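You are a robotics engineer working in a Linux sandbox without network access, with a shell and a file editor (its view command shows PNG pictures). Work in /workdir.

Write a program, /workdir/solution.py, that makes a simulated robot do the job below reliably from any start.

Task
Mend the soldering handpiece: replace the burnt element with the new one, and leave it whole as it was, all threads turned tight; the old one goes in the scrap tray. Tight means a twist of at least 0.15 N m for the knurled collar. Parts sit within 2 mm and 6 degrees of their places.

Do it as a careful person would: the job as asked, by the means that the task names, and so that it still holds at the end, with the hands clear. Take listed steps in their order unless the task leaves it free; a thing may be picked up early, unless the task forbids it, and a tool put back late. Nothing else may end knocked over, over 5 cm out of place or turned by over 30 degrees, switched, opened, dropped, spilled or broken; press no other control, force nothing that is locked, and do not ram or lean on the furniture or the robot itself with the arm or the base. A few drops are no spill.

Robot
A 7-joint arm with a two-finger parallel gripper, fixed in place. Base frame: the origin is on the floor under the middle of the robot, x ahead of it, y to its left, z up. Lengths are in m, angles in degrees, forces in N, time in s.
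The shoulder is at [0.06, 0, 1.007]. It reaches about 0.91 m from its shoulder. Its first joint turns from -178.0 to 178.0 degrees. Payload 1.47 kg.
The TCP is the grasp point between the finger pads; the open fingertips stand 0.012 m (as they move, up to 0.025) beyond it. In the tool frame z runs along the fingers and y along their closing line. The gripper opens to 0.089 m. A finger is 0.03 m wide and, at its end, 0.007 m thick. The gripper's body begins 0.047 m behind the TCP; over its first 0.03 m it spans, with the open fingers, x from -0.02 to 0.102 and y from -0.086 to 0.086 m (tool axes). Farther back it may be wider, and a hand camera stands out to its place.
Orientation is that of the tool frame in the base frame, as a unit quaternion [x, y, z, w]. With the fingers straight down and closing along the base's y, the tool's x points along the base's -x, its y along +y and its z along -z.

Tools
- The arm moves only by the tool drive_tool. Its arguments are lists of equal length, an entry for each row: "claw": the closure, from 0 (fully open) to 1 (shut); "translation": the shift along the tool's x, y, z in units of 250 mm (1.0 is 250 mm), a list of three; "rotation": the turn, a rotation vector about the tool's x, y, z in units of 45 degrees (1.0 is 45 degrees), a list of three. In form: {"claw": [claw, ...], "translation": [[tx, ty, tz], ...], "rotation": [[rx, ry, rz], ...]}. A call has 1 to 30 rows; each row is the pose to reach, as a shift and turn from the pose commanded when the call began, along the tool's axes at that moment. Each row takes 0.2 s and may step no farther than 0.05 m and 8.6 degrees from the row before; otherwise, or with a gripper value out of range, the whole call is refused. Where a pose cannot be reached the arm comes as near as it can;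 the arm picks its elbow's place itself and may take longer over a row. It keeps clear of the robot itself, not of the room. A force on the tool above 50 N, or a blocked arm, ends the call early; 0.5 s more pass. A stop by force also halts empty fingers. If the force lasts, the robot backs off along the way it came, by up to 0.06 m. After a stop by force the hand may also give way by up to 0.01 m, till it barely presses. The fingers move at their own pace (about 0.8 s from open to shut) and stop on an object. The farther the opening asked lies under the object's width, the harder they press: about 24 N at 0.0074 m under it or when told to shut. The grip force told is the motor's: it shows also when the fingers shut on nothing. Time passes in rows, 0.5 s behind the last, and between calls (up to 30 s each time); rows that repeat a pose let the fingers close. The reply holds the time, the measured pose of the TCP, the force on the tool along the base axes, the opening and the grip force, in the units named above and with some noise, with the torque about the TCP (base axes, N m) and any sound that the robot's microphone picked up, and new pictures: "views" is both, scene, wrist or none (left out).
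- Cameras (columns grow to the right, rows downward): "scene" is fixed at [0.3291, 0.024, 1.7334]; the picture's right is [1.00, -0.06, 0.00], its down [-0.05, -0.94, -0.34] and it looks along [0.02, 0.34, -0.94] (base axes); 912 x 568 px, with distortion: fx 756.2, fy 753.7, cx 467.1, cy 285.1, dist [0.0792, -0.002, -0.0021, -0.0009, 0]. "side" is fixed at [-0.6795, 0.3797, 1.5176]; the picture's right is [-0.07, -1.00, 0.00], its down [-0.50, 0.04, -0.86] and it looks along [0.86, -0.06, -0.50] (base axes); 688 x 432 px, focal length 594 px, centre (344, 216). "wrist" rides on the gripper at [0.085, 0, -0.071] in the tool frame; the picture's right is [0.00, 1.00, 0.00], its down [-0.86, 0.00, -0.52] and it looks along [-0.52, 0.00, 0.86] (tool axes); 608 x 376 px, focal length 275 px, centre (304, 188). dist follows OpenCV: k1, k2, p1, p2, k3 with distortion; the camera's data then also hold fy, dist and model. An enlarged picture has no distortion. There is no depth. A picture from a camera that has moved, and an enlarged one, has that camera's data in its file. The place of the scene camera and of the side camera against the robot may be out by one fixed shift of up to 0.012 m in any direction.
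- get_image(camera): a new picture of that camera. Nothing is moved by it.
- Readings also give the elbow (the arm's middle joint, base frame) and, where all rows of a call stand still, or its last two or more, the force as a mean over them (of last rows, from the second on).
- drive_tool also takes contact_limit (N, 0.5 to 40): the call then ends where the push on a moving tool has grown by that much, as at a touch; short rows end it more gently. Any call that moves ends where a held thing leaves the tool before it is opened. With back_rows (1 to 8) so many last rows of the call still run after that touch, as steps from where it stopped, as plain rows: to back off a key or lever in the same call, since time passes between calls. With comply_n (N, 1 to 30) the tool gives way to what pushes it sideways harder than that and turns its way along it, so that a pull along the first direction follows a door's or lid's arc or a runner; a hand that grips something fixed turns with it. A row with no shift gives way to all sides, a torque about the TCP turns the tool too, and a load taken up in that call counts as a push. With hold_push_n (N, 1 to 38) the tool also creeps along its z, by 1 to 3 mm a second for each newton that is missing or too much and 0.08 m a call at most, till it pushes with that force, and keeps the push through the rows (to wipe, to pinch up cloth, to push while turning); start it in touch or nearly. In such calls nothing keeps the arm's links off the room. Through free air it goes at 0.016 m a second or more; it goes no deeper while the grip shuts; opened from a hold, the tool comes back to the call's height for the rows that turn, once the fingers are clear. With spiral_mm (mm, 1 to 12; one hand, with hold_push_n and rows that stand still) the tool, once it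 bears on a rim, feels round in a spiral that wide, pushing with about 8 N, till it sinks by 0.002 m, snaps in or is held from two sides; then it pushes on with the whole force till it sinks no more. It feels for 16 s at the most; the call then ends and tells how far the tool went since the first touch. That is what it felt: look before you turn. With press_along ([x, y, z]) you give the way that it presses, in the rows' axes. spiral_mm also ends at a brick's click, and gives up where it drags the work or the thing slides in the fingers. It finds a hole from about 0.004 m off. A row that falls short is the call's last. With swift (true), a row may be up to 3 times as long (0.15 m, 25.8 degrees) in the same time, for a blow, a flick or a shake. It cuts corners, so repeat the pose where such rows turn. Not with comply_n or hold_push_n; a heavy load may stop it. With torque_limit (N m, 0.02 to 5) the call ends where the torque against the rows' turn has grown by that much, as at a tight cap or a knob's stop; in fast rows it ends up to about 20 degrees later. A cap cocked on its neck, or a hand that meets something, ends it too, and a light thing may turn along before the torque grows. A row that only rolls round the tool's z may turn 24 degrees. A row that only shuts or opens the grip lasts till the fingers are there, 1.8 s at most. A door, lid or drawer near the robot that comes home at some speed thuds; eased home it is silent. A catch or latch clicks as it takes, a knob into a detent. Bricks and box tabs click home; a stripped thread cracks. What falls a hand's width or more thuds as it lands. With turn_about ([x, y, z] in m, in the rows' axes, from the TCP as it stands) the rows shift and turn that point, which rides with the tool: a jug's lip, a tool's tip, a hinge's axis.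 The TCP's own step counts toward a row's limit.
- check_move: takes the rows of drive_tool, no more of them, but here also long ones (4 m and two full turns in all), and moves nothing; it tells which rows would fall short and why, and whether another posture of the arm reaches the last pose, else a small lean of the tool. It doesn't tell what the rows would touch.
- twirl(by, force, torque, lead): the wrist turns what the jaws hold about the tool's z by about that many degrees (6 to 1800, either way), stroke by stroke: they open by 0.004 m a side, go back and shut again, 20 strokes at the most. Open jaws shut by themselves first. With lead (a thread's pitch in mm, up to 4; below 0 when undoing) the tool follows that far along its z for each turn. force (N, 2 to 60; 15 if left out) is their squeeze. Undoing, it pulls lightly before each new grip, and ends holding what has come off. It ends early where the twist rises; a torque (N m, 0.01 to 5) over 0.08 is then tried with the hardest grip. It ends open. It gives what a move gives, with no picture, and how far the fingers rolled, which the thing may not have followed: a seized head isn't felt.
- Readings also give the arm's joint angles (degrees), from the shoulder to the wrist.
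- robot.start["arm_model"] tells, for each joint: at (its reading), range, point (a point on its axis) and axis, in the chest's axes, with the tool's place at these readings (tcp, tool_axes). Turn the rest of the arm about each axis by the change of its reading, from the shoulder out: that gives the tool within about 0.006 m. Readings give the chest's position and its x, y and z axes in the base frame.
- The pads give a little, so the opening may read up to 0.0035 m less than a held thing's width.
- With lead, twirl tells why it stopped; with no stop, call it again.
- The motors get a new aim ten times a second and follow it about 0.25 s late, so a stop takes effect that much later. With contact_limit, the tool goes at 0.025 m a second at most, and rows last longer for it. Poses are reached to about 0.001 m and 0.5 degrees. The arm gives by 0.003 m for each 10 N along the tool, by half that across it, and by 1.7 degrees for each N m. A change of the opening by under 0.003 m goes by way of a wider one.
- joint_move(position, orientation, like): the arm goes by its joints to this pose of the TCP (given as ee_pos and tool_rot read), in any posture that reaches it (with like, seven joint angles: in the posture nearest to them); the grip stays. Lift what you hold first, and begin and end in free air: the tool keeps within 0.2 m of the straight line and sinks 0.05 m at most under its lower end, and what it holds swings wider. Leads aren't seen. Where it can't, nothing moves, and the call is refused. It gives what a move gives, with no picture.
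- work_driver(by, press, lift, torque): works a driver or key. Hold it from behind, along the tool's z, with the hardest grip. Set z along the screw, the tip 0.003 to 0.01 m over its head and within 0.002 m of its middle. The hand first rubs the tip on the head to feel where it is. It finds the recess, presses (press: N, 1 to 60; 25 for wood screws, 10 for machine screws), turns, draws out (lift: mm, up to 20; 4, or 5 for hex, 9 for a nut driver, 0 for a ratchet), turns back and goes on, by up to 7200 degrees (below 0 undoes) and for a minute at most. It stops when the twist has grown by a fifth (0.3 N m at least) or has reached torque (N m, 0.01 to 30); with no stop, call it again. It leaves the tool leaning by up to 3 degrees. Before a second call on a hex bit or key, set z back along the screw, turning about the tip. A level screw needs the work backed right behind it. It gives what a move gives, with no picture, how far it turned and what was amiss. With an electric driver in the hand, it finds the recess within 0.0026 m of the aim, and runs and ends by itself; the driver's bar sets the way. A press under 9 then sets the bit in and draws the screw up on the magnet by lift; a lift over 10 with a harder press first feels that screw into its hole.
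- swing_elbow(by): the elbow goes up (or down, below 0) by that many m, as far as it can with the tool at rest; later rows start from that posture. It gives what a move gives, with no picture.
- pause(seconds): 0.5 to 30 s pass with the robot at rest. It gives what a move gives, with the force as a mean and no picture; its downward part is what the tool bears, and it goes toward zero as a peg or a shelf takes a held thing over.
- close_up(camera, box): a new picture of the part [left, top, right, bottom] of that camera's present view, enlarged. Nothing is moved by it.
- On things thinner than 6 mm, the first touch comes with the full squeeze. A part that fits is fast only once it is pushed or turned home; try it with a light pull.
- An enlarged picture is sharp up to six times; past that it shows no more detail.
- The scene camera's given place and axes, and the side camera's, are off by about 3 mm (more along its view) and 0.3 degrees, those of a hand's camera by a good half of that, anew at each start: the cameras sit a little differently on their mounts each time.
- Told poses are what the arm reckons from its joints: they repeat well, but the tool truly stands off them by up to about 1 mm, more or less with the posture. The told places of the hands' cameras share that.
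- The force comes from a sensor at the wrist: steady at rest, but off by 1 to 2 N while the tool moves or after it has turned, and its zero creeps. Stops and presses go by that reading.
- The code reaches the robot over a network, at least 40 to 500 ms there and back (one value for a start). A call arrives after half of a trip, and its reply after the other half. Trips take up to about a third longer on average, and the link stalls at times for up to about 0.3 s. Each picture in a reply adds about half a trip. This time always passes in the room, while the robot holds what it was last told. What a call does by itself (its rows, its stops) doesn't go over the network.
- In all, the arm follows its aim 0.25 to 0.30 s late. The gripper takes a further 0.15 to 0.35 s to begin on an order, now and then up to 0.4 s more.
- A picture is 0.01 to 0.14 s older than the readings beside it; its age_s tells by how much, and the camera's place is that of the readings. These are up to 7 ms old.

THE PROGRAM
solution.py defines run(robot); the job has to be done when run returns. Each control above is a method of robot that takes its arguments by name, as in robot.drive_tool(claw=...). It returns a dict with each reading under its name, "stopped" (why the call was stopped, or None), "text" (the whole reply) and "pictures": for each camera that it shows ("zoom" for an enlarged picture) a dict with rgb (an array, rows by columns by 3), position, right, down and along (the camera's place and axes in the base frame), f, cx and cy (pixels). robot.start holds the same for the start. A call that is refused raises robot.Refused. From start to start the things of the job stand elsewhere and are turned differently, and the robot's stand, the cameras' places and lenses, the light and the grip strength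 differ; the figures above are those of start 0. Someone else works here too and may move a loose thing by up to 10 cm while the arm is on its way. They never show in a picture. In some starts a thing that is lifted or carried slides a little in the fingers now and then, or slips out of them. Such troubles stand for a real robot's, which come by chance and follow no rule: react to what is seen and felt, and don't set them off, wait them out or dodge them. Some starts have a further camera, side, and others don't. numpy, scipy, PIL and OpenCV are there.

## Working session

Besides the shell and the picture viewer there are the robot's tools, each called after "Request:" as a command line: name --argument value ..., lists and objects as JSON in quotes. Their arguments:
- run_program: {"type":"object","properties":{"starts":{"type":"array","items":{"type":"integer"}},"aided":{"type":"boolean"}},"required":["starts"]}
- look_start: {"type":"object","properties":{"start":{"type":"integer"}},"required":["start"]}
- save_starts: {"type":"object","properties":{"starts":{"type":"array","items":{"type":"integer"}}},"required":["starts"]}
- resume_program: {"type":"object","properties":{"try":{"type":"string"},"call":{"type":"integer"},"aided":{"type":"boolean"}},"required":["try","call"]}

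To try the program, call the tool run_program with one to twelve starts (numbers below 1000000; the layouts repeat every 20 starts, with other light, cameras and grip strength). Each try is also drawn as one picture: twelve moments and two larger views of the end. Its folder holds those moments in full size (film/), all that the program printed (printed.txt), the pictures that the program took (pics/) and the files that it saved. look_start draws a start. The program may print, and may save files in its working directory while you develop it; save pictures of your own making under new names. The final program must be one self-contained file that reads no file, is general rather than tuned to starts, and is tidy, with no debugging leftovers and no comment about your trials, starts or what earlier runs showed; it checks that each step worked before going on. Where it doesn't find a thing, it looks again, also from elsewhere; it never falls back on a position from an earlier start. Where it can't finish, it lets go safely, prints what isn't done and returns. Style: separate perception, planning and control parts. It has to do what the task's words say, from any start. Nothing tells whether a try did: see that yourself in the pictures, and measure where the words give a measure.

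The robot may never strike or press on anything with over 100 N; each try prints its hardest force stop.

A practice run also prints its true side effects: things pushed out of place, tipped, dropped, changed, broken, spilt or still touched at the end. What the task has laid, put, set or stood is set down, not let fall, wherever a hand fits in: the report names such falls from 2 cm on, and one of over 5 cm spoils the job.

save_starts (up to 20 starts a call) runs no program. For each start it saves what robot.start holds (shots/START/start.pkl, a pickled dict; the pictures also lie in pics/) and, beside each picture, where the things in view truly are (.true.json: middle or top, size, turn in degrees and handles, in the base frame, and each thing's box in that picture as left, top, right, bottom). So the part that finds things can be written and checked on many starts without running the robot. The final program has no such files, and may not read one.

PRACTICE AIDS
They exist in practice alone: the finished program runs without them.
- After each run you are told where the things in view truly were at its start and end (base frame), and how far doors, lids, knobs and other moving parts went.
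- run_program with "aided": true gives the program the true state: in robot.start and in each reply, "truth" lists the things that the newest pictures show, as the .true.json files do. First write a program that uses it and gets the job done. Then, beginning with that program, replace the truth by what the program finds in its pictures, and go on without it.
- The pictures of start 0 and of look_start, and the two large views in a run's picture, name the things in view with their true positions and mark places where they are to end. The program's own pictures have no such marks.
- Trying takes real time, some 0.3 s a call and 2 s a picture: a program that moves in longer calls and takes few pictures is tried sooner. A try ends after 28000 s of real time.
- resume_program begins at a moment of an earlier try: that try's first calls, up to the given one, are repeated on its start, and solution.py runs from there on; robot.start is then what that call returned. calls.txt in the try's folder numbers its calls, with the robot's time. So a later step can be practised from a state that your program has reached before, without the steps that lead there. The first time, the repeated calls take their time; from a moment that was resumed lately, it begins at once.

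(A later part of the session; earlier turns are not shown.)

View /workdir/m.png

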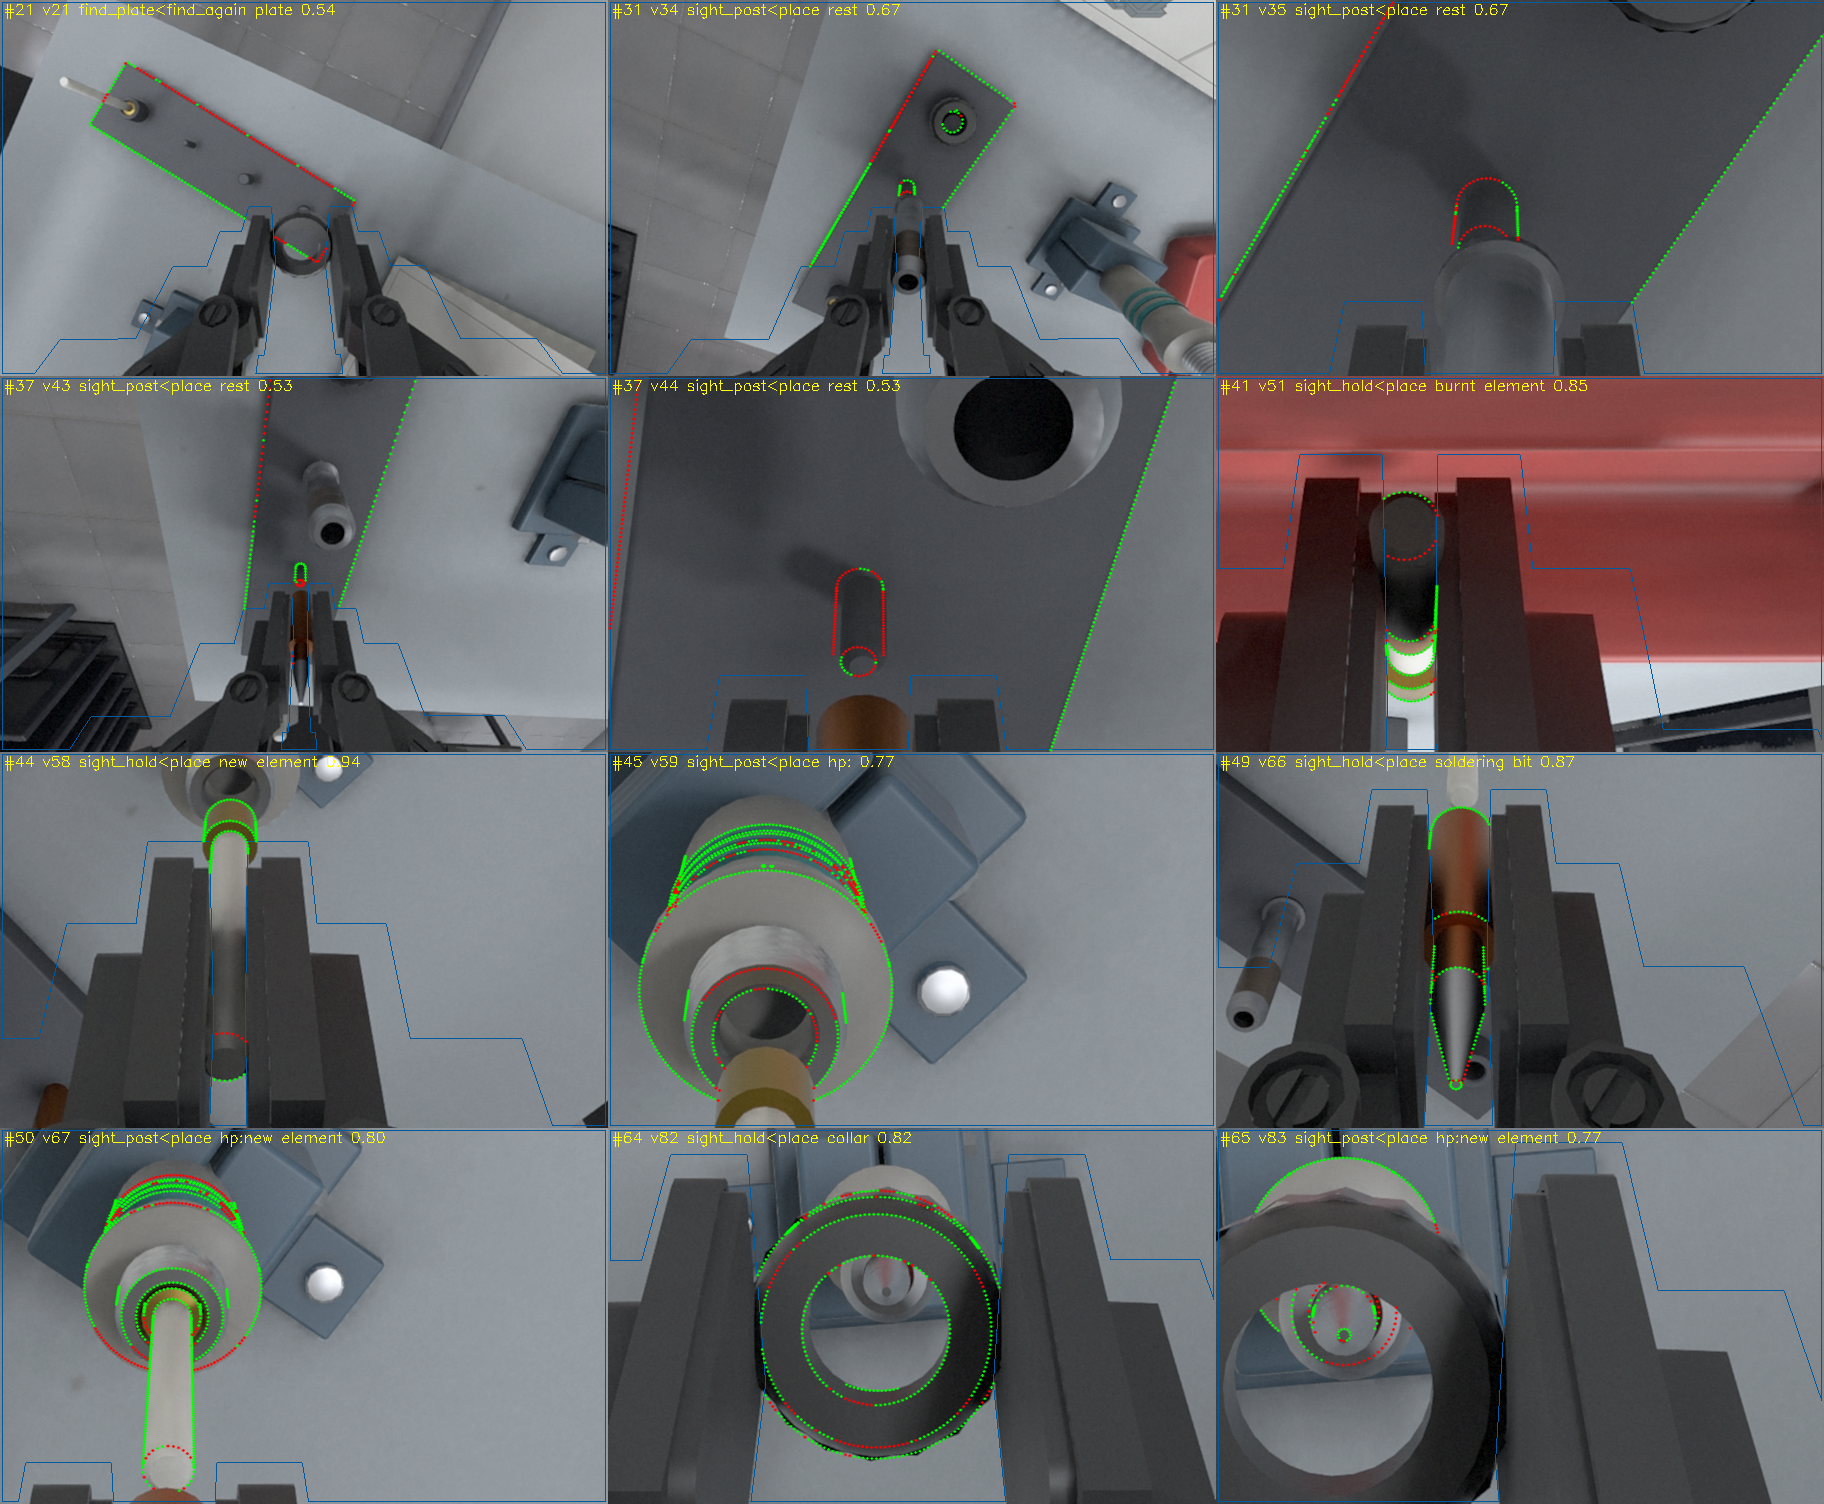

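```bash
cd /workdir; ls; wc -l src/*.py dev/*; cat dev/build.sh; cat src/a_model.py
```

```text
__pycache__
dev
m.png
m0.png
m1.png
pics
runs
shots
solution.py
src
start0
   324 src/a_model.py
   201 src/b_fit.py
   176 src/c_find.py
   356 src/d_plan.py
   107 src/e_control.py
   403 src/f_job.py
    85 dev/base.py
     3 dev/build.sh
    15 dev/e1.py
    20 dev/e2.py
    28 dev/e3.py
    39 dev/e4.py
    49 dev/e5.py
   106 dev/e6.py
    20 dev/e7.py
    48 dev/e8.py
     9 dev/e9.py
     9 dev/geo.py
    83 dev/hook.py
    10 dev/mont.py
    16 dev/rect.py
    13 dev/rect2.py
     9 dev/show.py
    16 dev/t1.py
    18 dev/t2.py
    25 dev/t3.py
     7 dev/t4.py
    30 dev/tl.py
    21 dev/x1.py
  2246 total
#!/bin/bash
# build.sh [extra dev files]
cd /workdir && cat src/*.py "$@" > solution.py && python3 -m py_compile solution.py && wc -l solution.py
"""Mend the soldering handpiece: swap the burnt element for the new one.

The file has five parts: the shapes of the things, perception (finding them in pictures),
planning (where the hand can go), control (moving and feeling) and the job's steps.
Lengths are in m unless marked as mm, angles in degrees.
"""
import itertools
import math
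from functools import cached_property

import cv2
import numpy as np
from scipy.spatial.transform import Rotation

MM = 0.001
EX, EY, UP = np.eye(3)
ORIGIN = np.zeros(3)


class Trouble(Exception):
    """A step has not worked; it may be tried again."""


class GiveUp(Exception):
    """The job cannot be finished."""


def unit(v):
    v = np.asarray(v, float)
    return v / np.maximum(np.linalg.norm(v, axis=-1, keepdims=True), 1e-12)


def level(v):
    return np.array([v[0], v[1], 0.0])


def at_height(point, z):
    return np.array([point[0], point[1], z])


def heading(v):
    return math.degrees(math.atan2(v[1], v[0]))


def wrapped(angle):
    return (angle + 180.0) % 360.0 - 180.0


def turn(axis, angle):
    return Rotation.from_rotvec(unit(axis) * math.radians(angle)).as_matrix()


def angle_between(a, b):
    return math.degrees(math.acos(np.clip(unit(a) @ unit(b), -1.0, 1.0)))


class Pose:
    """A place and the three axes of a frame, as the columns of R."""

    def __init__(self, p, R=None):
        self.p = np.array(p, float)
        self.R = np.eye(3) if R is None else np.array(R, float)

    @classmethod
    def along(cls, p, axis):
        """The pose with its z along the axis and its y level."""
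        z = unit(axis)
        y = turn(UP, heading(z))[:, 1]
        return cls(p, np.column_stack([np.cross(y, z), y, z]))

    @property
    def axis(self):
        return self.R[:, 2]

    def __matmul__(self, other):
        return Pose(self.apply(other.p), self.R @ other.R)

    def inverse(self):
        return Pose(-self.p @ self.R, self.R.T)

    def apply(self, points):
        return np.asarray(points) @ self.R.T + self.p

    def local(self, points):
        return (np.asarray(points) - self.p) @ self.R

    def shifted(self, by):
        return Pose(self.p + by, self.R)

    def turned(self, rotation, pivot):
        return Pose(pivot + rotation @ (self.p - pivot), rotation @ self.R)

    def angle_to(self, other):
        return math.degrees(Rotation.from_matrix(self.R.T @ other.R).magnitude())


# ----------------------------------------------------------------------------------------------
# Shapes
# ----------------------------------------------------------------------------------------------

class Lathe:
    """A round body. Its outside, bore and visible rings are (height, radius) pairs in mm."""

    def __init__(self, outside, rings, bore=((0, 0), (1, 0))):
        self.outside = np.array(outside, float) * MM
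        self.rings = np.array(rings, float) * MM
        self.bore = np.array(bore, float) * MM
        self.length = self.outside[-1, 0]
        self.radius = self.outside[:, 1].max()

    def radius_at(self, height):
        return np.interp(height, *self.outside.T)

    def contour(self, eye, step):
        """Points and tangents of the rings, and of the sides as they are seen from eye."""
        points, tangents = [], []
        away, bearing = math.hypot(eye[0], eye[1]), math.atan2(eye[1], eye[0])
        for (z0, r0), (z1, r1) in zip(self.outside, self.outside[1:]):
            if z1 - z0 < 1.5 * MM:
                continue
            grazing = (r0 + (eye[2] - z0) * (r1 - r0) / (z1 - z0)) / max(away, 1e-6)
            for side in (-1, 1) if abs(grazing) < 1 else ():
                a = bearing + side * math.acos(grazing)
                out = np.array([math.cos(a), math.sin(a), 0.0])
                line, along = sample_line(out * r0 + UP * z0, out * r1 + UP * z1, step)
                points.append(line)
                tangents.append(along)
        for z, r in self.rings:
            a = np.linspace(0, 2 * math.pi, max(12, int(8 * r / step)), endpoint=False)
            points.append(np.column_stack([r * np.cos(a), r * np.sin(a), np.full(len(a), z)]))
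            tangents.append(np.column_stack([-np.sin(a), np.cos(a), np.zeros(len(a))]))
        return np.vstack(points), np.vstack(tangents)

    def hides(self, points, eye):
        """Which of the points lie behind or inside the body."""
        rays = unit(eye - points)
        flat = np.maximum((rays[:, :2] ** 2).sum(1), 1e-9)
        nearest = -(points[:, :2] * rays[:, :2]).sum(1) / flat
        miss = ((points[:, :2] + rays[:, :2] * nearest[:, None]) ** 2).sum(1)
        half = np.sqrt(np.maximum(self.radius ** 2 - miss, 0) / flat)
        ends = (np.array([[0.0], [self.length]]) - points[:, 2]) / (rays[:, 2] + 1e-9)
        first = np.maximum(np.maximum(nearest - half, ends.min(0)), 0)
        last = np.minimum(nearest + half, ends.max(0))
        steps = first[:, None] + (last - first)[:, None] * np.linspace(0, 1, 30)
        probes = points[:, None] + rays[:, None] * steps[..., None]
        r, z, skin = np.hypot(probes[..., 0], probes[..., 1]), probes[..., 2], 0.08 * MM
        outer = np.minimum(self.radius_at(z - skin), self.radius_at(z + skin)) - skin
        inner = np.interp(z, *self.bore.T)
        solid = (r < outer) & (r >= inner + skin * (inner > 0))
        return (solid & (z > skin) & (z < self.length - skin)).any(1) & (last > first)

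    def skin(self):
        """Points that cover the outside, for clearance checks."""
        z = np.linspace(0, self.length, int(self.length / (4 * MM)) + 2)[:, None]
        a = np.linspace(0, 2 * math.pi, 12, endpoint=False)
        r = self.radius_at(z)
        return np.stack([r * np.cos(a), r * np.sin(a), z + 0 * a], -1).reshape(-1, 3)


class Block:
    """A box that stands on its frame's origin, narrower by taper at its foot; sizes are in mm."""

    def __init__(self, length, width, height, taper=0):
        self.high = np.array([length / 2, width / 2, height]) * MM
        self.low = -level(self.high)
        self.taper = taper * MM

    def covers(self, points):
        return (np.abs(points[..., :2]) < self.high[:2]).all(-1)

    def sides(self):
        corners = np.array([[1, -1, 0], [1, 1, 0], [-1, 1, 0], [-1, -1, 0]]) * self.high
        return zip(corners, np.roll(corners, -1, 0))

    def contour(self, eye, step):
        top = UP * self.high[2]
        lines = [sample_line(a + top, b + top, step) for a, b in self.sides()]
        lines += [sample_line(a - np.sign(a) * self.taper, b - np.sign(b) * self.taper, step)
                  for a, b in self.sides()
                  if (eye - a) @ unit(a + b) > (eye - top)[2] * self.taper / top[2]]
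        return np.vstack([line[0] for line in lines]), np.vstack([line[1] for line in lines])

    def hides(self, points, eye):
        rays = unit(eye - points) + 1e-9
        ends = np.stack([self.low + 0.2 * MM - points, self.high - 0.2 * MM - points]) / rays
        return ends.max(0).min(1) > np.maximum(ends.min(0).max(1), 0)

    def skin(self):
        heights = np.arange(self.high[2], 0, -8 * MM)
        return np.vstack([sample_line(a + UP * z, b + UP * z, 4 * MM)[0]
                          for a, b in self.sides() for z in heights])


def sample_line(a, b, step):
    count = max(1, int(np.linalg.norm(b - a) / step))
    points = a + (b - a) * ((np.arange(count) + 0.5) / count)[:, None]
    return points, np.tile(unit(b - a), (count, 1))


class Thing:
    """Shapes that move as one; pieces are (shape, offset) pairs in the frame given by pose."""

    def __init__(self, pieces, pose, middle=(0, 0, 0)):
        self.pieces, self.pose, self.middle = pieces, pose, np.array(middle, float)

    @property
    def centre(self):
        return self.pose.apply(self.middle)

    def placed(self, pose):
        return Thing(self.pieces, pose, self.middle)

    def moved(self, twist):
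        """The thing shifted by twist[:3] and turned about its centre by twist[3:] (radians)."""
        rotation = Rotation.from_rotvec(twist[3:]).as_matrix()
        return self.placed(self.pose.turned(rotation, self.centre).shifted(twist[:3]))

    def hides(self, points, eye):
        points, eye = self.pose.local(points), self.pose.local(eye)
        return np.any([shape.hides(points - at, eye - at) for shape, at in self.pieces], axis=0)

    def contour(self, eye, step, others=()):
        """The visible edge points and their tangents, in the base frame."""
        drawn = [(*shape.contour(self.pose.local(eye) - at, step), at) for shape, at in self.pieces]
        points = self.pose.apply(np.vstack([p + at for p, _, at in drawn]))
        tangents = np.vstack([t for _, t, _ in drawn]) @ self.pose.R.T
        seen = ~np.any([thing.hides(points, eye) for thing in (self, *others)], axis=0)
        return points[seen], tangents[seen]

    def skin(self):
        return self.pose.apply(np.vstack([shape.skin() + at for shape, at in self.pieces]))


class Part:
    """A part of the handpiece. Heights are in mm.

    seat: its foot over the bench when fitted; mouth: the same where it begins to go on;
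    grip: the stretch of it that the fingers take; peg: its place on the rest;
    paint: (from, to, colour) bands that tell it from other things.
    """

    def __init__(self, name, shape, seat, mouth, grip, peg, paint):
        self.name, self.shape, self.peg, self.paint = name, shape, peg, paint
        self.seat, self.mouth, self.grip = seat * MM, mouth * MM, np.array(grip) * MM
        self.length = shape.length
        self.width = 2 * float(shape.radius_at(self.grip.mean()))

    def at(self, pose):
        return Thing([(self.shape, ORIGIN)], pose, UP * self.length / 2)


ELEMENT_OUTSIDE = [(0, 3.7), (0.8, 4.5), (11.2, 4.5), (12, 3.7), (12.01, 3), (69.2, 3), (70, 2.2)]
ELEMENT_RINGS = [(0.8, 4.5), (11.2, 4.5), (12.01, 3), (69.2, 3)]
NEW = Part('new element', Lathe(ELEMENT_OUTSIDE, ELEMENT_RINGS),
           seat=100, mouth=112, grip=(42, 62), peg=0, paint=[(2, 10, 'warm'), (35, 66, 'pale')])
OLD = Part('burnt element', Lathe(ELEMENT_OUTSIDE, ELEMENT_RINGS + [(26, 3), (34, 3)]),
           seat=100, mouth=112, grip=(42, 62), peg=None, paint=[(2, 10, 'warm'), (37, 66, 'dark')])
BIT = Part('soldering bit',
           Lathe([(0, 5), (32, 5), (32.01, 3.1), (44, 3.1), (56, 0.55)],
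                 [(0, 5), (32, 5), (41, 3.1), (56, 0.55)]),
           seat=142, mouth=170, grip=(14, 30), peg=1, paint=[(2, 30, 'warm'), (43, 50, 'steel')])
BARREL = Part('barrel',
              Lathe([(0, 8.8), (2, 8.8), (2.01, 7.2), (63, 7.2), (66, 5.4)],
                    [(0, 8.8), (2, 8.8), (2.01, 7.2), (40, 7.2), (60, 7.2), (66, 5.4), (66, 3.6)]),
              seat=112, mouth=196, grip=(36, 56), peg=2, paint=[(6, 36, 'steel'), (42, 58, 'brown')])
COLLAR = Part('collar',
              Lathe([(0, 13), (1, 13.8), (14, 13.8), (16, 12.1)],
                    [(1, 13.8), (14, 13.8), (16, 12.1), (16, 7.75), (0, 9.8)],
                    bore=[(0, 9.8), (9, 9.4), (9.01, 7.75), (16, 7.75)]),
              seat=105, mouth=196, grip=(4, 13), peg=3, paint=[(2, 14, 'dark')])

HANDLE = Lathe([(0, 12.5), (21, 12.8), (39, 12), (50, 14.9), (52, 14.9), (55, 10.5), (55.01, 9),
                (65.5, 9), (67, 8)],
               [(22.5, 13.3), (24.7, 13), (27.5, 13.3), (29.7, 13), (32.5, 13.3), (34.7, 13),
                (52, 14.9), (67, 8), (67, 5.7)], bore=[(54.9, 0), (55, 4.7), (66, 4.7), (67, 5.7)])
HANDLE_FOOT = 45 * MM
HOLDER_BULK = Block(70, 58, 25)
HOLDER = [(Block(76, 58, 8), ORIGIN), (Block(116, 20, 4), ORIGIN),
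          (Block(52, 46, 45), ORIGIN)]
TRAY = Block(130, 90, 28, taper=4)
TRAY_FLOOR = 4 * MM
PLATE = Block(220, 60, 12)
PEGS = [Lathe([(0, 9), (14, 9)], [(0, 9), (14, 9)], bore=[(0, 5), (14, 5.7)]),
        Lathe([(0, 2.9), (15, 2.9), (16, 2)], [(0, 2.9), (16, 2)]),
        Lathe([(0, 5), (19, 5), (20, 4)], [(0, 5), (20, 4)]),
        Lathe([(0, 7.2), (9, 7.2), (10, 6.2)], [(0, 7.2), (10, 6.2)])]
PEG_PLACES = [np.array([x, 0, 12]) * MM for x in np.linspace(-80, 80, 4)]
REST = [(PLATE, ORIGIN), *zip(PEGS, PEG_PLACES)]
LEAFLET = np.array([[0.45 * z - 8, y, z]
                    for y in range(-330, 331, 12) for z in range(0, 271, 12)]) * MM
THREAD_PITCH = 1.5 * MM
THREAD_LENGTH = 6 * MM


def handpiece_at(pose, parts):
    pieces = [(HANDLE, UP * HANDLE_FOOT)] + [(part.shape, UP * part.seat) for part in parts]
    return Thing(pieces, pose, UP * BARREL.seat)


FINGERTIP = np.array([0, 0, 25]) * MM
CAMERA_PLACE = np.array([85, 0, -71]) * MM


def finger_boxes(opening):
    """The fingers and their links as (low, high) corners in the tool frame."""
    y = opening / 2 / MM
    z = float(np.interp(opening / MM, [0, 13, 28, 40, 62, 89], [24.3, 25.2, 25, 24.2, 20.5, 12.5]))
    side = np.array([[(-15, y, z - 40), (15, y + 7, z)],
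                     [(-15, y + 2, z - 50), (15, y + 15, z - 16)],
                     [(-15, y + 2, z - 72), (15, y + 26, z - 33)],
                     [(-7, y + 20, -75), (7, min(y + 52, 86), z - 52)]]) * MM
    return np.concatenate([side, np.sort(side * [1, -1, 1], axis=1)])


HAND_BOXES = np.array([[(-27, -52, -80), (28, 52, -46)],
                       [(-38, -52, -290), (38, 52, -80)],
                       [(-57, -18, -118), (-33, 18, -81)],
                       [(72, -15, -100), (110, 15, -62)],
                       [(36, -6, -128), (80, 6, -88)]]) * MM


def box_corners(boxes):
    picks = np.array([[i, j, k] for i in (0, 1) for j in (0, 1) for k in (0, 1)])
    return boxes[:, picks, np.arange(3)]
```

```bash
cd /workdir; cat src/b_fit.py src/c_find.py
```

```text
# ----------------------------------------------------------------------------------------------
# Perception
# ----------------------------------------------------------------------------------------------

class View:
    """A picture of the hand's camera; mount corrects the camera's told place, in tool axes."""

    DIRECTIONS = 12

    def __init__(self, picture, tool, opening, mount):
        self.rgb = np.asarray(picture['rgb'])[..., :3]
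        self.size = np.array(self.rgb.shape[1::-1])
        self.axes = unit([picture['right'], picture['down'], picture['along']])
        self.f = float(picture['f'])
        self.middle = np.array([picture['cx'], picture['cy']]) - 0.5
        self.told_eye = np.array(picture['position'], float)
        self.tool, self.opening, self.mount = tool, opening, mount

    @property
    def eye(self):
        return self.told_eye + self.tool.R @ self.mount

    def project(self, points):
        d = (np.asarray(points) - self.eye) @ self.axes.T
        return self.middle + self.f * d[..., :2] / np.maximum(d[..., 2:], 5 * MM)

    def on_plane(self, pixel, z):
        ray = np.append((np.asarray(pixel) - self.middle) / self.f, 1.0) @ self.axes
        return self.eye + ray * (z - self.eye[2]) / min(ray[2], -0.05)

    def pixel_size(self, point):
        return max((point - self.eye) @ self.axes[2], 0.02) / self.f

    @cached_property
    def clear(self):
        """The pixels that the fingers leave free."""
        mask = np.ones(self.rgb.shape[:2], np.uint8)
        boxes = finger_boxes(self.opening) + np.array([[[-1, -0.1, -1], [1, 0.1, 1]]]) * MM
        for corners in box_corners(boxes):
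            outline = np.clip(self.project(self.tool.apply(corners)), -2e4, 2e4)
            cv2.fillConvexPoly(mask, cv2.convexHull(outline.round().astype(np.int32)), 0)
        return cv2.erode(mask, np.ones((5, 5), np.uint8), borderValue=0)

    def shows(self, pixels):
        pixels = np.clip(pixels.round().astype(int), 0, self.size - 1)
        return self.clear[pixels[..., 1], pixels[..., 0]] > 0

    @cached_property
    def smooth(self):
        return cv2.GaussianBlur(self.rgb.astype(np.float32), (0, 0), 1.2)

    @cached_property
    def gradient(self):
        """Slopes along u and v of brightness and of two colour differences, in units of noise."""
        mix = np.array([[1, 1, 1], [0.9, -0.9, 0], [0.5, 0.5, -1]], np.float32) / 3
        planes = cv2.transform(self.smooth, mix)
        slopes = np.stack([cv2.Sobel(planes, cv2.CV_32F, *d, scale=1 / 8) for d in ((1, 0), (0, 1))])
        noise = np.percentile(np.hypot(*slopes[:, ::3, ::3]), 40, axis=(0, 1))
        return slopes / np.maximum(noise, 0.12).astype(np.float32)

    @cached_property
    def edge_distance(self):
        """For each direction of an edge's normal, every pixel's distance to such an edge."""
        strongest = np.hypot(*self.gradient).argmax(-1)[None, ..., None]
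        du, dv = np.take_along_axis(self.gradient, strongest, -1)[..., 0]
        edges = cv2.Canny((du * 20).astype(np.int16), (dv * 20).astype(np.int16), 70, 110,
                          L2gradient=True) * self.clear > 0
        direction = np.arctan2(dv, du) / math.pi * self.DIRECTIONS
        half = self.DIRECTIONS / 2
        near = [np.abs((direction - k + half) % self.DIRECTIONS - half) < 1.3
                for k in range(self.DIRECTIONS)]
        return np.stack([np.minimum(cv2.distanceTransform((~(edges & n)).astype(np.uint8),
                                                          cv2.DIST_L2, 3), 99) for n in near])

    @cached_property
    def tones(self):
        """The logarithms of red, green and blue, less the picture's brightness and colour cast."""
        logs = np.log(self.smooth + 8)
        free = logs[self.clear > 0][::7]
        grey = free.mean(1, keepdims=True)
        return logs - np.median(free - grey, axis=0) - np.median(grey)


def sample(image, pixels):
    return cv2.remap(image, pixels.astype(np.float32), None, cv2.INTER_LINEAR)


def shifts(*moves):
    """Freedoms of a fit: each is a vector as long as the search reaches."""
    return [np.concatenate([move, np.zeros(3)]) for move in moves]


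def turns(angle, *axes):
    return [np.concatenate([np.zeros(3), axis * math.radians(angle)]) for axis in axes]


def on_bench(reach, angle):
    return shifts(EX * reach, EY * reach) + turns(angle, UP)


class Outline:
    """A thing's edges as they should appear in a view, and how each freedom moves them."""

    def __init__(self, view, thing, freedoms=(), others=()):
        points, tangents = thing.contour(view.eye, self.step(view, thing), others)
        shown = view.shows(view.project(points))
        points, tangents = points[shown], tangents[shown]
        self.view, self.pixels = view, view.project(points)
        self.normals = unit(view.project(points + 1e-4 * tangents) - self.pixels)[:, ::-1] * [1, -1]
        direction = np.arctan2(self.normals[:, 1], self.normals[:, 0]) / math.pi * View.DIRECTIONS
        self.directions = direction.round().astype(int) % View.DIRECTIONS
        moves = [twist[:3] + np.cross(twist[3:], points - thing.centre) for twist in freedoms]
        self.flow = np.array([(view.project(points + 0.01 * m) - self.pixels) * 100 for m in moves])

    @staticmethod
    def step(view, thing):
        return np.clip(5 * view.pixel_size(thing.centre), 0.6 * MM, 3 * MM)

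    def agreement(self, amounts, tolerance):
        """For each trial move, how many of the points come near an edge of their direction."""
        pixels = self.pixels + np.tensordot(amounts, self.flow, 1)
        pixels = np.clip(pixels + 0.5, 0, self.view.size - 1).astype(np.int32)
        distance = self.view.edge_distance[self.directions, pixels[..., 1], pixels[..., 0]]
        return (1 / (1 + (distance / tolerance) ** 2)).sum(1)

    def edge_offsets(self, reach):
        """For each point, how far along its normal the clearest near edge is, and its weight."""
        offsets = np.arange(-reach - 0.5, reach + 0.6, 0.5)
        pixels = self.pixels[:, None] + self.normals[:, None] * offsets[:, None]
        du, dv = (sample(slope, pixels) for slope in self.view.gradient)
        across = du * self.normals[:, :1, None] + dv * self.normals[:, 1:, None]
        along = du * self.normals[:, 1:, None] - dv * self.normals[:, :1, None]
        strength = np.linalg.norm(across, axis=-1)
        left, mid, right = strength[:, :-2], strength[:, 1:-1], strength[:, 2:]
        skew = np.linalg.norm(along, axis=-1)[:, 1:-1]
        peak = (mid >= left) & (mid > right) & (mid > 3.5) & (mid > 1.7 * skew)
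        merit = peak * np.sqrt(mid) * np.exp(-0.5 * (offsets[1:-1] / reach) ** 2)
        best = np.arange(len(merit)), merit.argmax(1)
        bend = np.maximum(2 * mid[best] - left[best] - right[best], 1e-6)
        fraction = np.clip(0.25 * (right[best] - left[best]) / bend, -0.25, 0.25)
        return offsets[1:-1][best[1]] + fraction, peak[best] * mid[best] / (mid[best] + 6)


def outlines(views, thing, freedoms=(), others=()):
    drawn = [Outline(view, thing, freedoms, others) for view in views]
    return [outline for outline in drawn if len(outline.pixels) >= 12]


def support(views, thing, others=()):
    """The share of the thing's visible outline that lies on edges in the pictures."""
    found = [outline.edge_offsets(2.0)[1] > 0 for outline in outlines(views, thing, (), others)]
    return float(np.concatenate(found).mean()) if found else 0.0


def search(views, thing, freedoms, others=()):
    """The best place of the thing within the reach of its freedoms, by narrowing trials."""
    drawn = outlines(views, thing, freedoms, others)
    if not drawn:
        return thing
    count = sum(len(outline.pixels) for outline in drawn)
    across = np.hstack([(outline.flow * outline.normals).sum(-1) for outline in drawn])
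    stiffness, modes = np.linalg.eigh(across @ across.T / count)
    pixels_per_unit = np.sqrt(np.maximum(stiffness, 1e-6))
    chance = np.random.default_rng(0)
    trials = chance.uniform(-1, 1, (min(6 ** len(freedoms) * 20, 4000), len(freedoms)))
    trials[:len(trials) // 4] *= 0.3
    trials[0] = 0
    for tolerance in (6.0, 4.0, 2.5, 1.5, 1.2):
        merit = sum(outline.agreement(trials, tolerance) for outline in drawn) / count
        best = trials[np.argsort(0.02 * (trials ** 2).mean(1) - merit)[:40]]
        spread = np.minimum(0.7 * tolerance / pixels_per_unit, 0.3)
        children = np.repeat(best, 20, 0) + chance.normal(size=(800, len(spread))) * spread @ modes.T
        trials = np.vstack([best, np.clip(children, -1.1, 1.1)])
    return thing.moved(best[0] @ np.array(freedoms))


def refine(views, thing, freedoms, others=()):
    """The thing drawn onto the nearest edges, by robust least squares."""
    for reach in (4.0, 3.0, 2.5, 2.0):
        drawn = outlines(views, thing, freedoms, others)
        if not drawn:
            break
        flow = np.hstack([(outline.flow * outline.normals).sum(-1) for outline in drawn]).T
        offsets, weights = np.hstack([outline.edge_offsets(reach) for outline in drawn])
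        amounts = np.zeros(len(freedoms))
        for _ in range(4):
            trust = weights / (1 + ((offsets - flow @ amounts) / (0.4 * reach)) ** 2)
            amounts = np.linalg.solve(flow.T * trust @ flow + 8 * np.eye(len(amounts)),
                                      flow.T @ (trust * offsets))
        thing = thing.moved(amounts @ np.array(freedoms))
    return thing


def fit(views, thing, freedoms, others=()):
    """The thing as the pictures show it, and the share of its outline that they bear out."""
    rough = search(views, thing, freedoms, others)
    rough = search(views, rough, [0.3 * twist for twist in freedoms], others)
    found = refine(views, rough, freedoms, others)
    return found, support(views, found, others)


REDNESS = np.array([1.0, -0.5, -0.5])
BLUENESS = np.array([-3.0, 0.0, 2.5])
DARKNESS = np.array([-1.0, -1.0, -1.0]) / 3


class GroundMap:
    """A view redrawn as seen from straight above, on a level plane."""

    CELL = 2 * MM

    def __init__(self, view, z):
        steps = np.arange(-230, 231) * self.CELL
        centre = view.on_plane(view.size / 2, z)
        self.points = centre + EX * steps[None, :, None] + EY * steps[:, None, None]
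        pixels = view.project(self.points)
        self.shown = cv2.erode(view.shows(pixels).astype(np.uint8), np.ones((5, 5))) > 0
        self.tones = cv2.GaussianBlur(sample(view.tones, pixels), (0, 0), 1.0)

    def slopes(self, tone):
        """The way in which the tone rises, near unit length on every clear edge."""
        slopes = np.array(np.gradient(self.tones @ tone)[::-1]) * self.shown
        return slopes / (np.hypot(*slopes) + 0.02)

    def rectangles(self, tone, block, count):
        """The poses at which the block's outline best encloses a patch of the tone."""
        dx, dy = self.slopes(tone)
        inflow = -(np.gradient(dx, axis=1) + np.gradient(dy, axis=0)).astype(np.float32)
        reach = int(np.hypot(*block.high[:2]) / self.CELL) + 2
        offsets = self.points[:2 * reach + 1, :2 * reach + 1] - self.points[reach, reach]
        axes = [turn(UP, angle) for angle in range(0, 180, 3)]
        insides = [(block.high - np.abs(offsets @ R))[..., :2].min(-1) / self.CELL for R in axes]
        merits = np.array([cv2.filter2D(inflow, -1, np.clip(k + 0.5, 0, 1)) for k in insides])
        merit, poses = merits.max(0), []
        for _ in range(count):
            v, u = np.unravel_index(merit.argmax(), merit.shape)
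            poses.append(Pose(self.points[v, u] - UP * block.high[2], axes[merits[:, v, u].argmax()]))
            cv2.circle(merit, (int(u), int(v)), int(40 * MM / self.CELL), 0, -1)
        return poses


def best_fit(views, guesses, freedoms, others=(), least=0.55):
    """The best of the fits that begin at the guesses, or None if the pictures bear none out."""
    fits = [fit(views, guess, freedoms, others) for guess in guesses]
    thing, share = max(fits, key=lambda found: found[1], default=(None, 0.0))
    return thing if share >= least else None


def spot_tray(view):
    """Roughly where the tray is, from the largest red patch and its size; None if there is none."""
    red = (view.tones @ REDNESS > 0.5).astype(np.uint8) * view.clear
    patches, _ = cv2.findContours(cv2.morphologyEx(red, cv2.MORPH_OPEN, np.ones((5, 5))),
                                  cv2.RETR_EXTERNAL, cv2.CHAIN_APPROX_SIMPLE)
    patch = max(patches, key=cv2.contourArea, default=None)
    if patch is None or cv2.contourArea(patch) < 400:
        return None
    rays = np.array([view.on_plane(p, view.eye[2] - 1) - view.eye for p in patch[:, 0]])
    middle, sides, _ = cv2.minAreaRect(rays[:, :2].astype(np.float32))
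    return view.eye + np.append(middle, -1) * math.sqrt(4 * TRAY.high[:2].prod() / np.prod(sides))


def find_tray(view, bench):
    pose, = GroundMap(view, bench + TRAY.high[2]).rectangles(REDNESS, TRAY, 1)
    return best_fit([view], [Thing([(TRAY, ORIGIN)], pose)], on_bench(8 * MM, 5))


def find_plate(view, bench):
    """The rest's plate, with either end first."""
    poses = GroundMap(view, bench + PLATE.high[2]).rectangles(DARKNESS, PLATE, 2)
    return best_fit([view], [Thing([(PLATE, ORIGIN)], pose) for pose in poses],
                    on_bench(10 * MM, 4), least=0.7)


def clearest(views, finder, bench):
    """Of what the finder finds in each view, the one that all the views bear out best."""
    found = [finder(view, bench) for view in views]
    return max(filter(None, found), key=lambda thing: support(views, thing), default=None)


def is_gone(view, thing, others):
    """Whether the view should show a good part of the thing, and does not."""
    whole = len(thing.contour(view.eye, Outline.step(view, thing))[0])
    if len(Outline(view, thing, (), others).pixels) < 0.4 * whole:
        return False
    return support([view], refine([view], thing, on_bench(3 * MM, 2), others), others) < 0.65


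def spot_holders(view, bench):
    """Whole handpieces at the places that look most like the blue holder."""
    poses = GroundMap(view, bench + HOLDER_BULK.high[2]).rectangles(BLUENESS, HOLDER_BULK, 3)
    return [handpiece_at(pose, (COLLAR, BARREL, BIT)) for pose in poses]


def find_leaflet(view, bench, start, outward):
    """A pose on the foot of the pale board beyond start, with x pointing behind it, or None."""
    ground = GroundMap(view, bench)
    offsets = ground.points - start
    brightness = ground.tones[..., 0]
    near = ground.shown & (np.linalg.norm(offsets, axis=-1) < 0.15)
    paler = np.clip((brightness - np.percentile(brightness[near], 65)) / 0.15, 0, 1)
    slopes = ground.slopes(EX) * paler
    merit, foot = 0.15, None
    for angle in np.arange(-50, 50, 1.5):
        axes = turn(UP, outward + angle)
        cells = np.clip(offsets @ axes[:, 0] / ground.CELL, 0, 250).astype(int)
        rise = np.bincount(cells.ravel(), np.tensordot(axes[:2, 0], slopes, 1).ravel(), 251)
        rise = np.convolve(rise, np.ones(3) / 3, 'same')[40:-2] * ground.CELL
        first = np.argmax(rise >= 0.7 * rise.max())
        if rise.max() > merit:
            merit, foot = rise.max(), Pose(start + axes[:, 0] * (first + 40) * ground.CELL, axes)
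    return foot


def calibrate(views, sightings):
    """The true place of a point that was sighted in each view, and the camera's true mount."""
    rows, targets = [np.hstack([np.zeros((3, 3)), 0.08 * np.eye(3)])], [np.zeros(3)]
    for view, point in zip(views, sightings):
        ray = unit(point - view.eye)
        weight = np.eye(3) - 0.85 * np.outer(ray, ray)
        rows.append(weight @ np.hstack([np.eye(3), -view.tool.R]))
        targets.append(weight @ (point - view.tool.R @ view.mount))
    return np.split(np.linalg.lstsq(np.vstack(rows), np.hstack(targets), rcond=None)[0], 2)


class Scene:
    """What is known of the bench: the fixtures, and the pose of each part that is not held."""

    def __init__(self, base):
        self.base = base
        self.bench = base.p[2]
        self.holder = Thing(HOLDER, base)
        self.rest = self.tray = self.leaflet = None
        self.poses = {part: Pose(base.p + UP * part.seat) for part in (OLD, BIT, BARREL, COLLAR)}

    def parts_on(self, point):
        """The parts that stand over a point, such as a peg's foot."""
        return [part for part, pose in self.poses.items()
                if pose.axis[2] > 0.9 and np.linalg.norm(level(pose.p - point)) < 6 * MM]

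    def handpiece(self):
        return handpiece_at(self.base, self.parts_on(self.base.p))

    def solids(self, without=()):
        """The things that can hide another."""
        fixtures = [self.holder, handpiece_at(self.base, ()), self.rest]
        return ([thing for thing in fixtures if thing and thing not in without]
                + [part.at(pose) for part, pose in self.poses.items() if part not in without])

    def obstacles(self):
        skins = [thing.skin() for thing in (*self.solids(), self.tray) if thing]
        return np.vstack(skins + ([self.leaflet.apply(LEAFLET)] if self.leaflet else []))

    def floor(self, points):
        """The height of the level surface under each point."""
        heights = np.full(points.shape[:-1], self.bench)
        tops = [(self.holder, block, at, block.high[2]) for block, at in HOLDER]
        tops += [(self.rest, PLATE, ORIGIN, PLATE.high[2]), (self.tray, TRAY, ORIGIN, TRAY_FLOOR)]
        for thing, block, at, top in tops:
            if thing:
                over = block.covers(thing.pose.local(points) - at)
                heights = np.maximum(heights, self.bench + top * over)
        return heights

    def move_rest(self, pose):
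        """Note the rest's new pose; the parts on it have gone with it."""
        for part, old in self.poses.items():
            if PLATE.covers(self.rest.pose.local(part.at(old).centre)):
                self.poses[part] = pose @ self.rest.pose.inverse() @ old
        self.rest = self.rest.placed(pose)

    def move_tray(self, pose):
        for part, old in self.poses.items():
            if TRAY.covers(self.tray.pose.local(part.at(old).centre)):
                self.poses[part] = pose @ self.tray.pose.inverse() @ old
        self.tray = self.tray.placed(pose)
```

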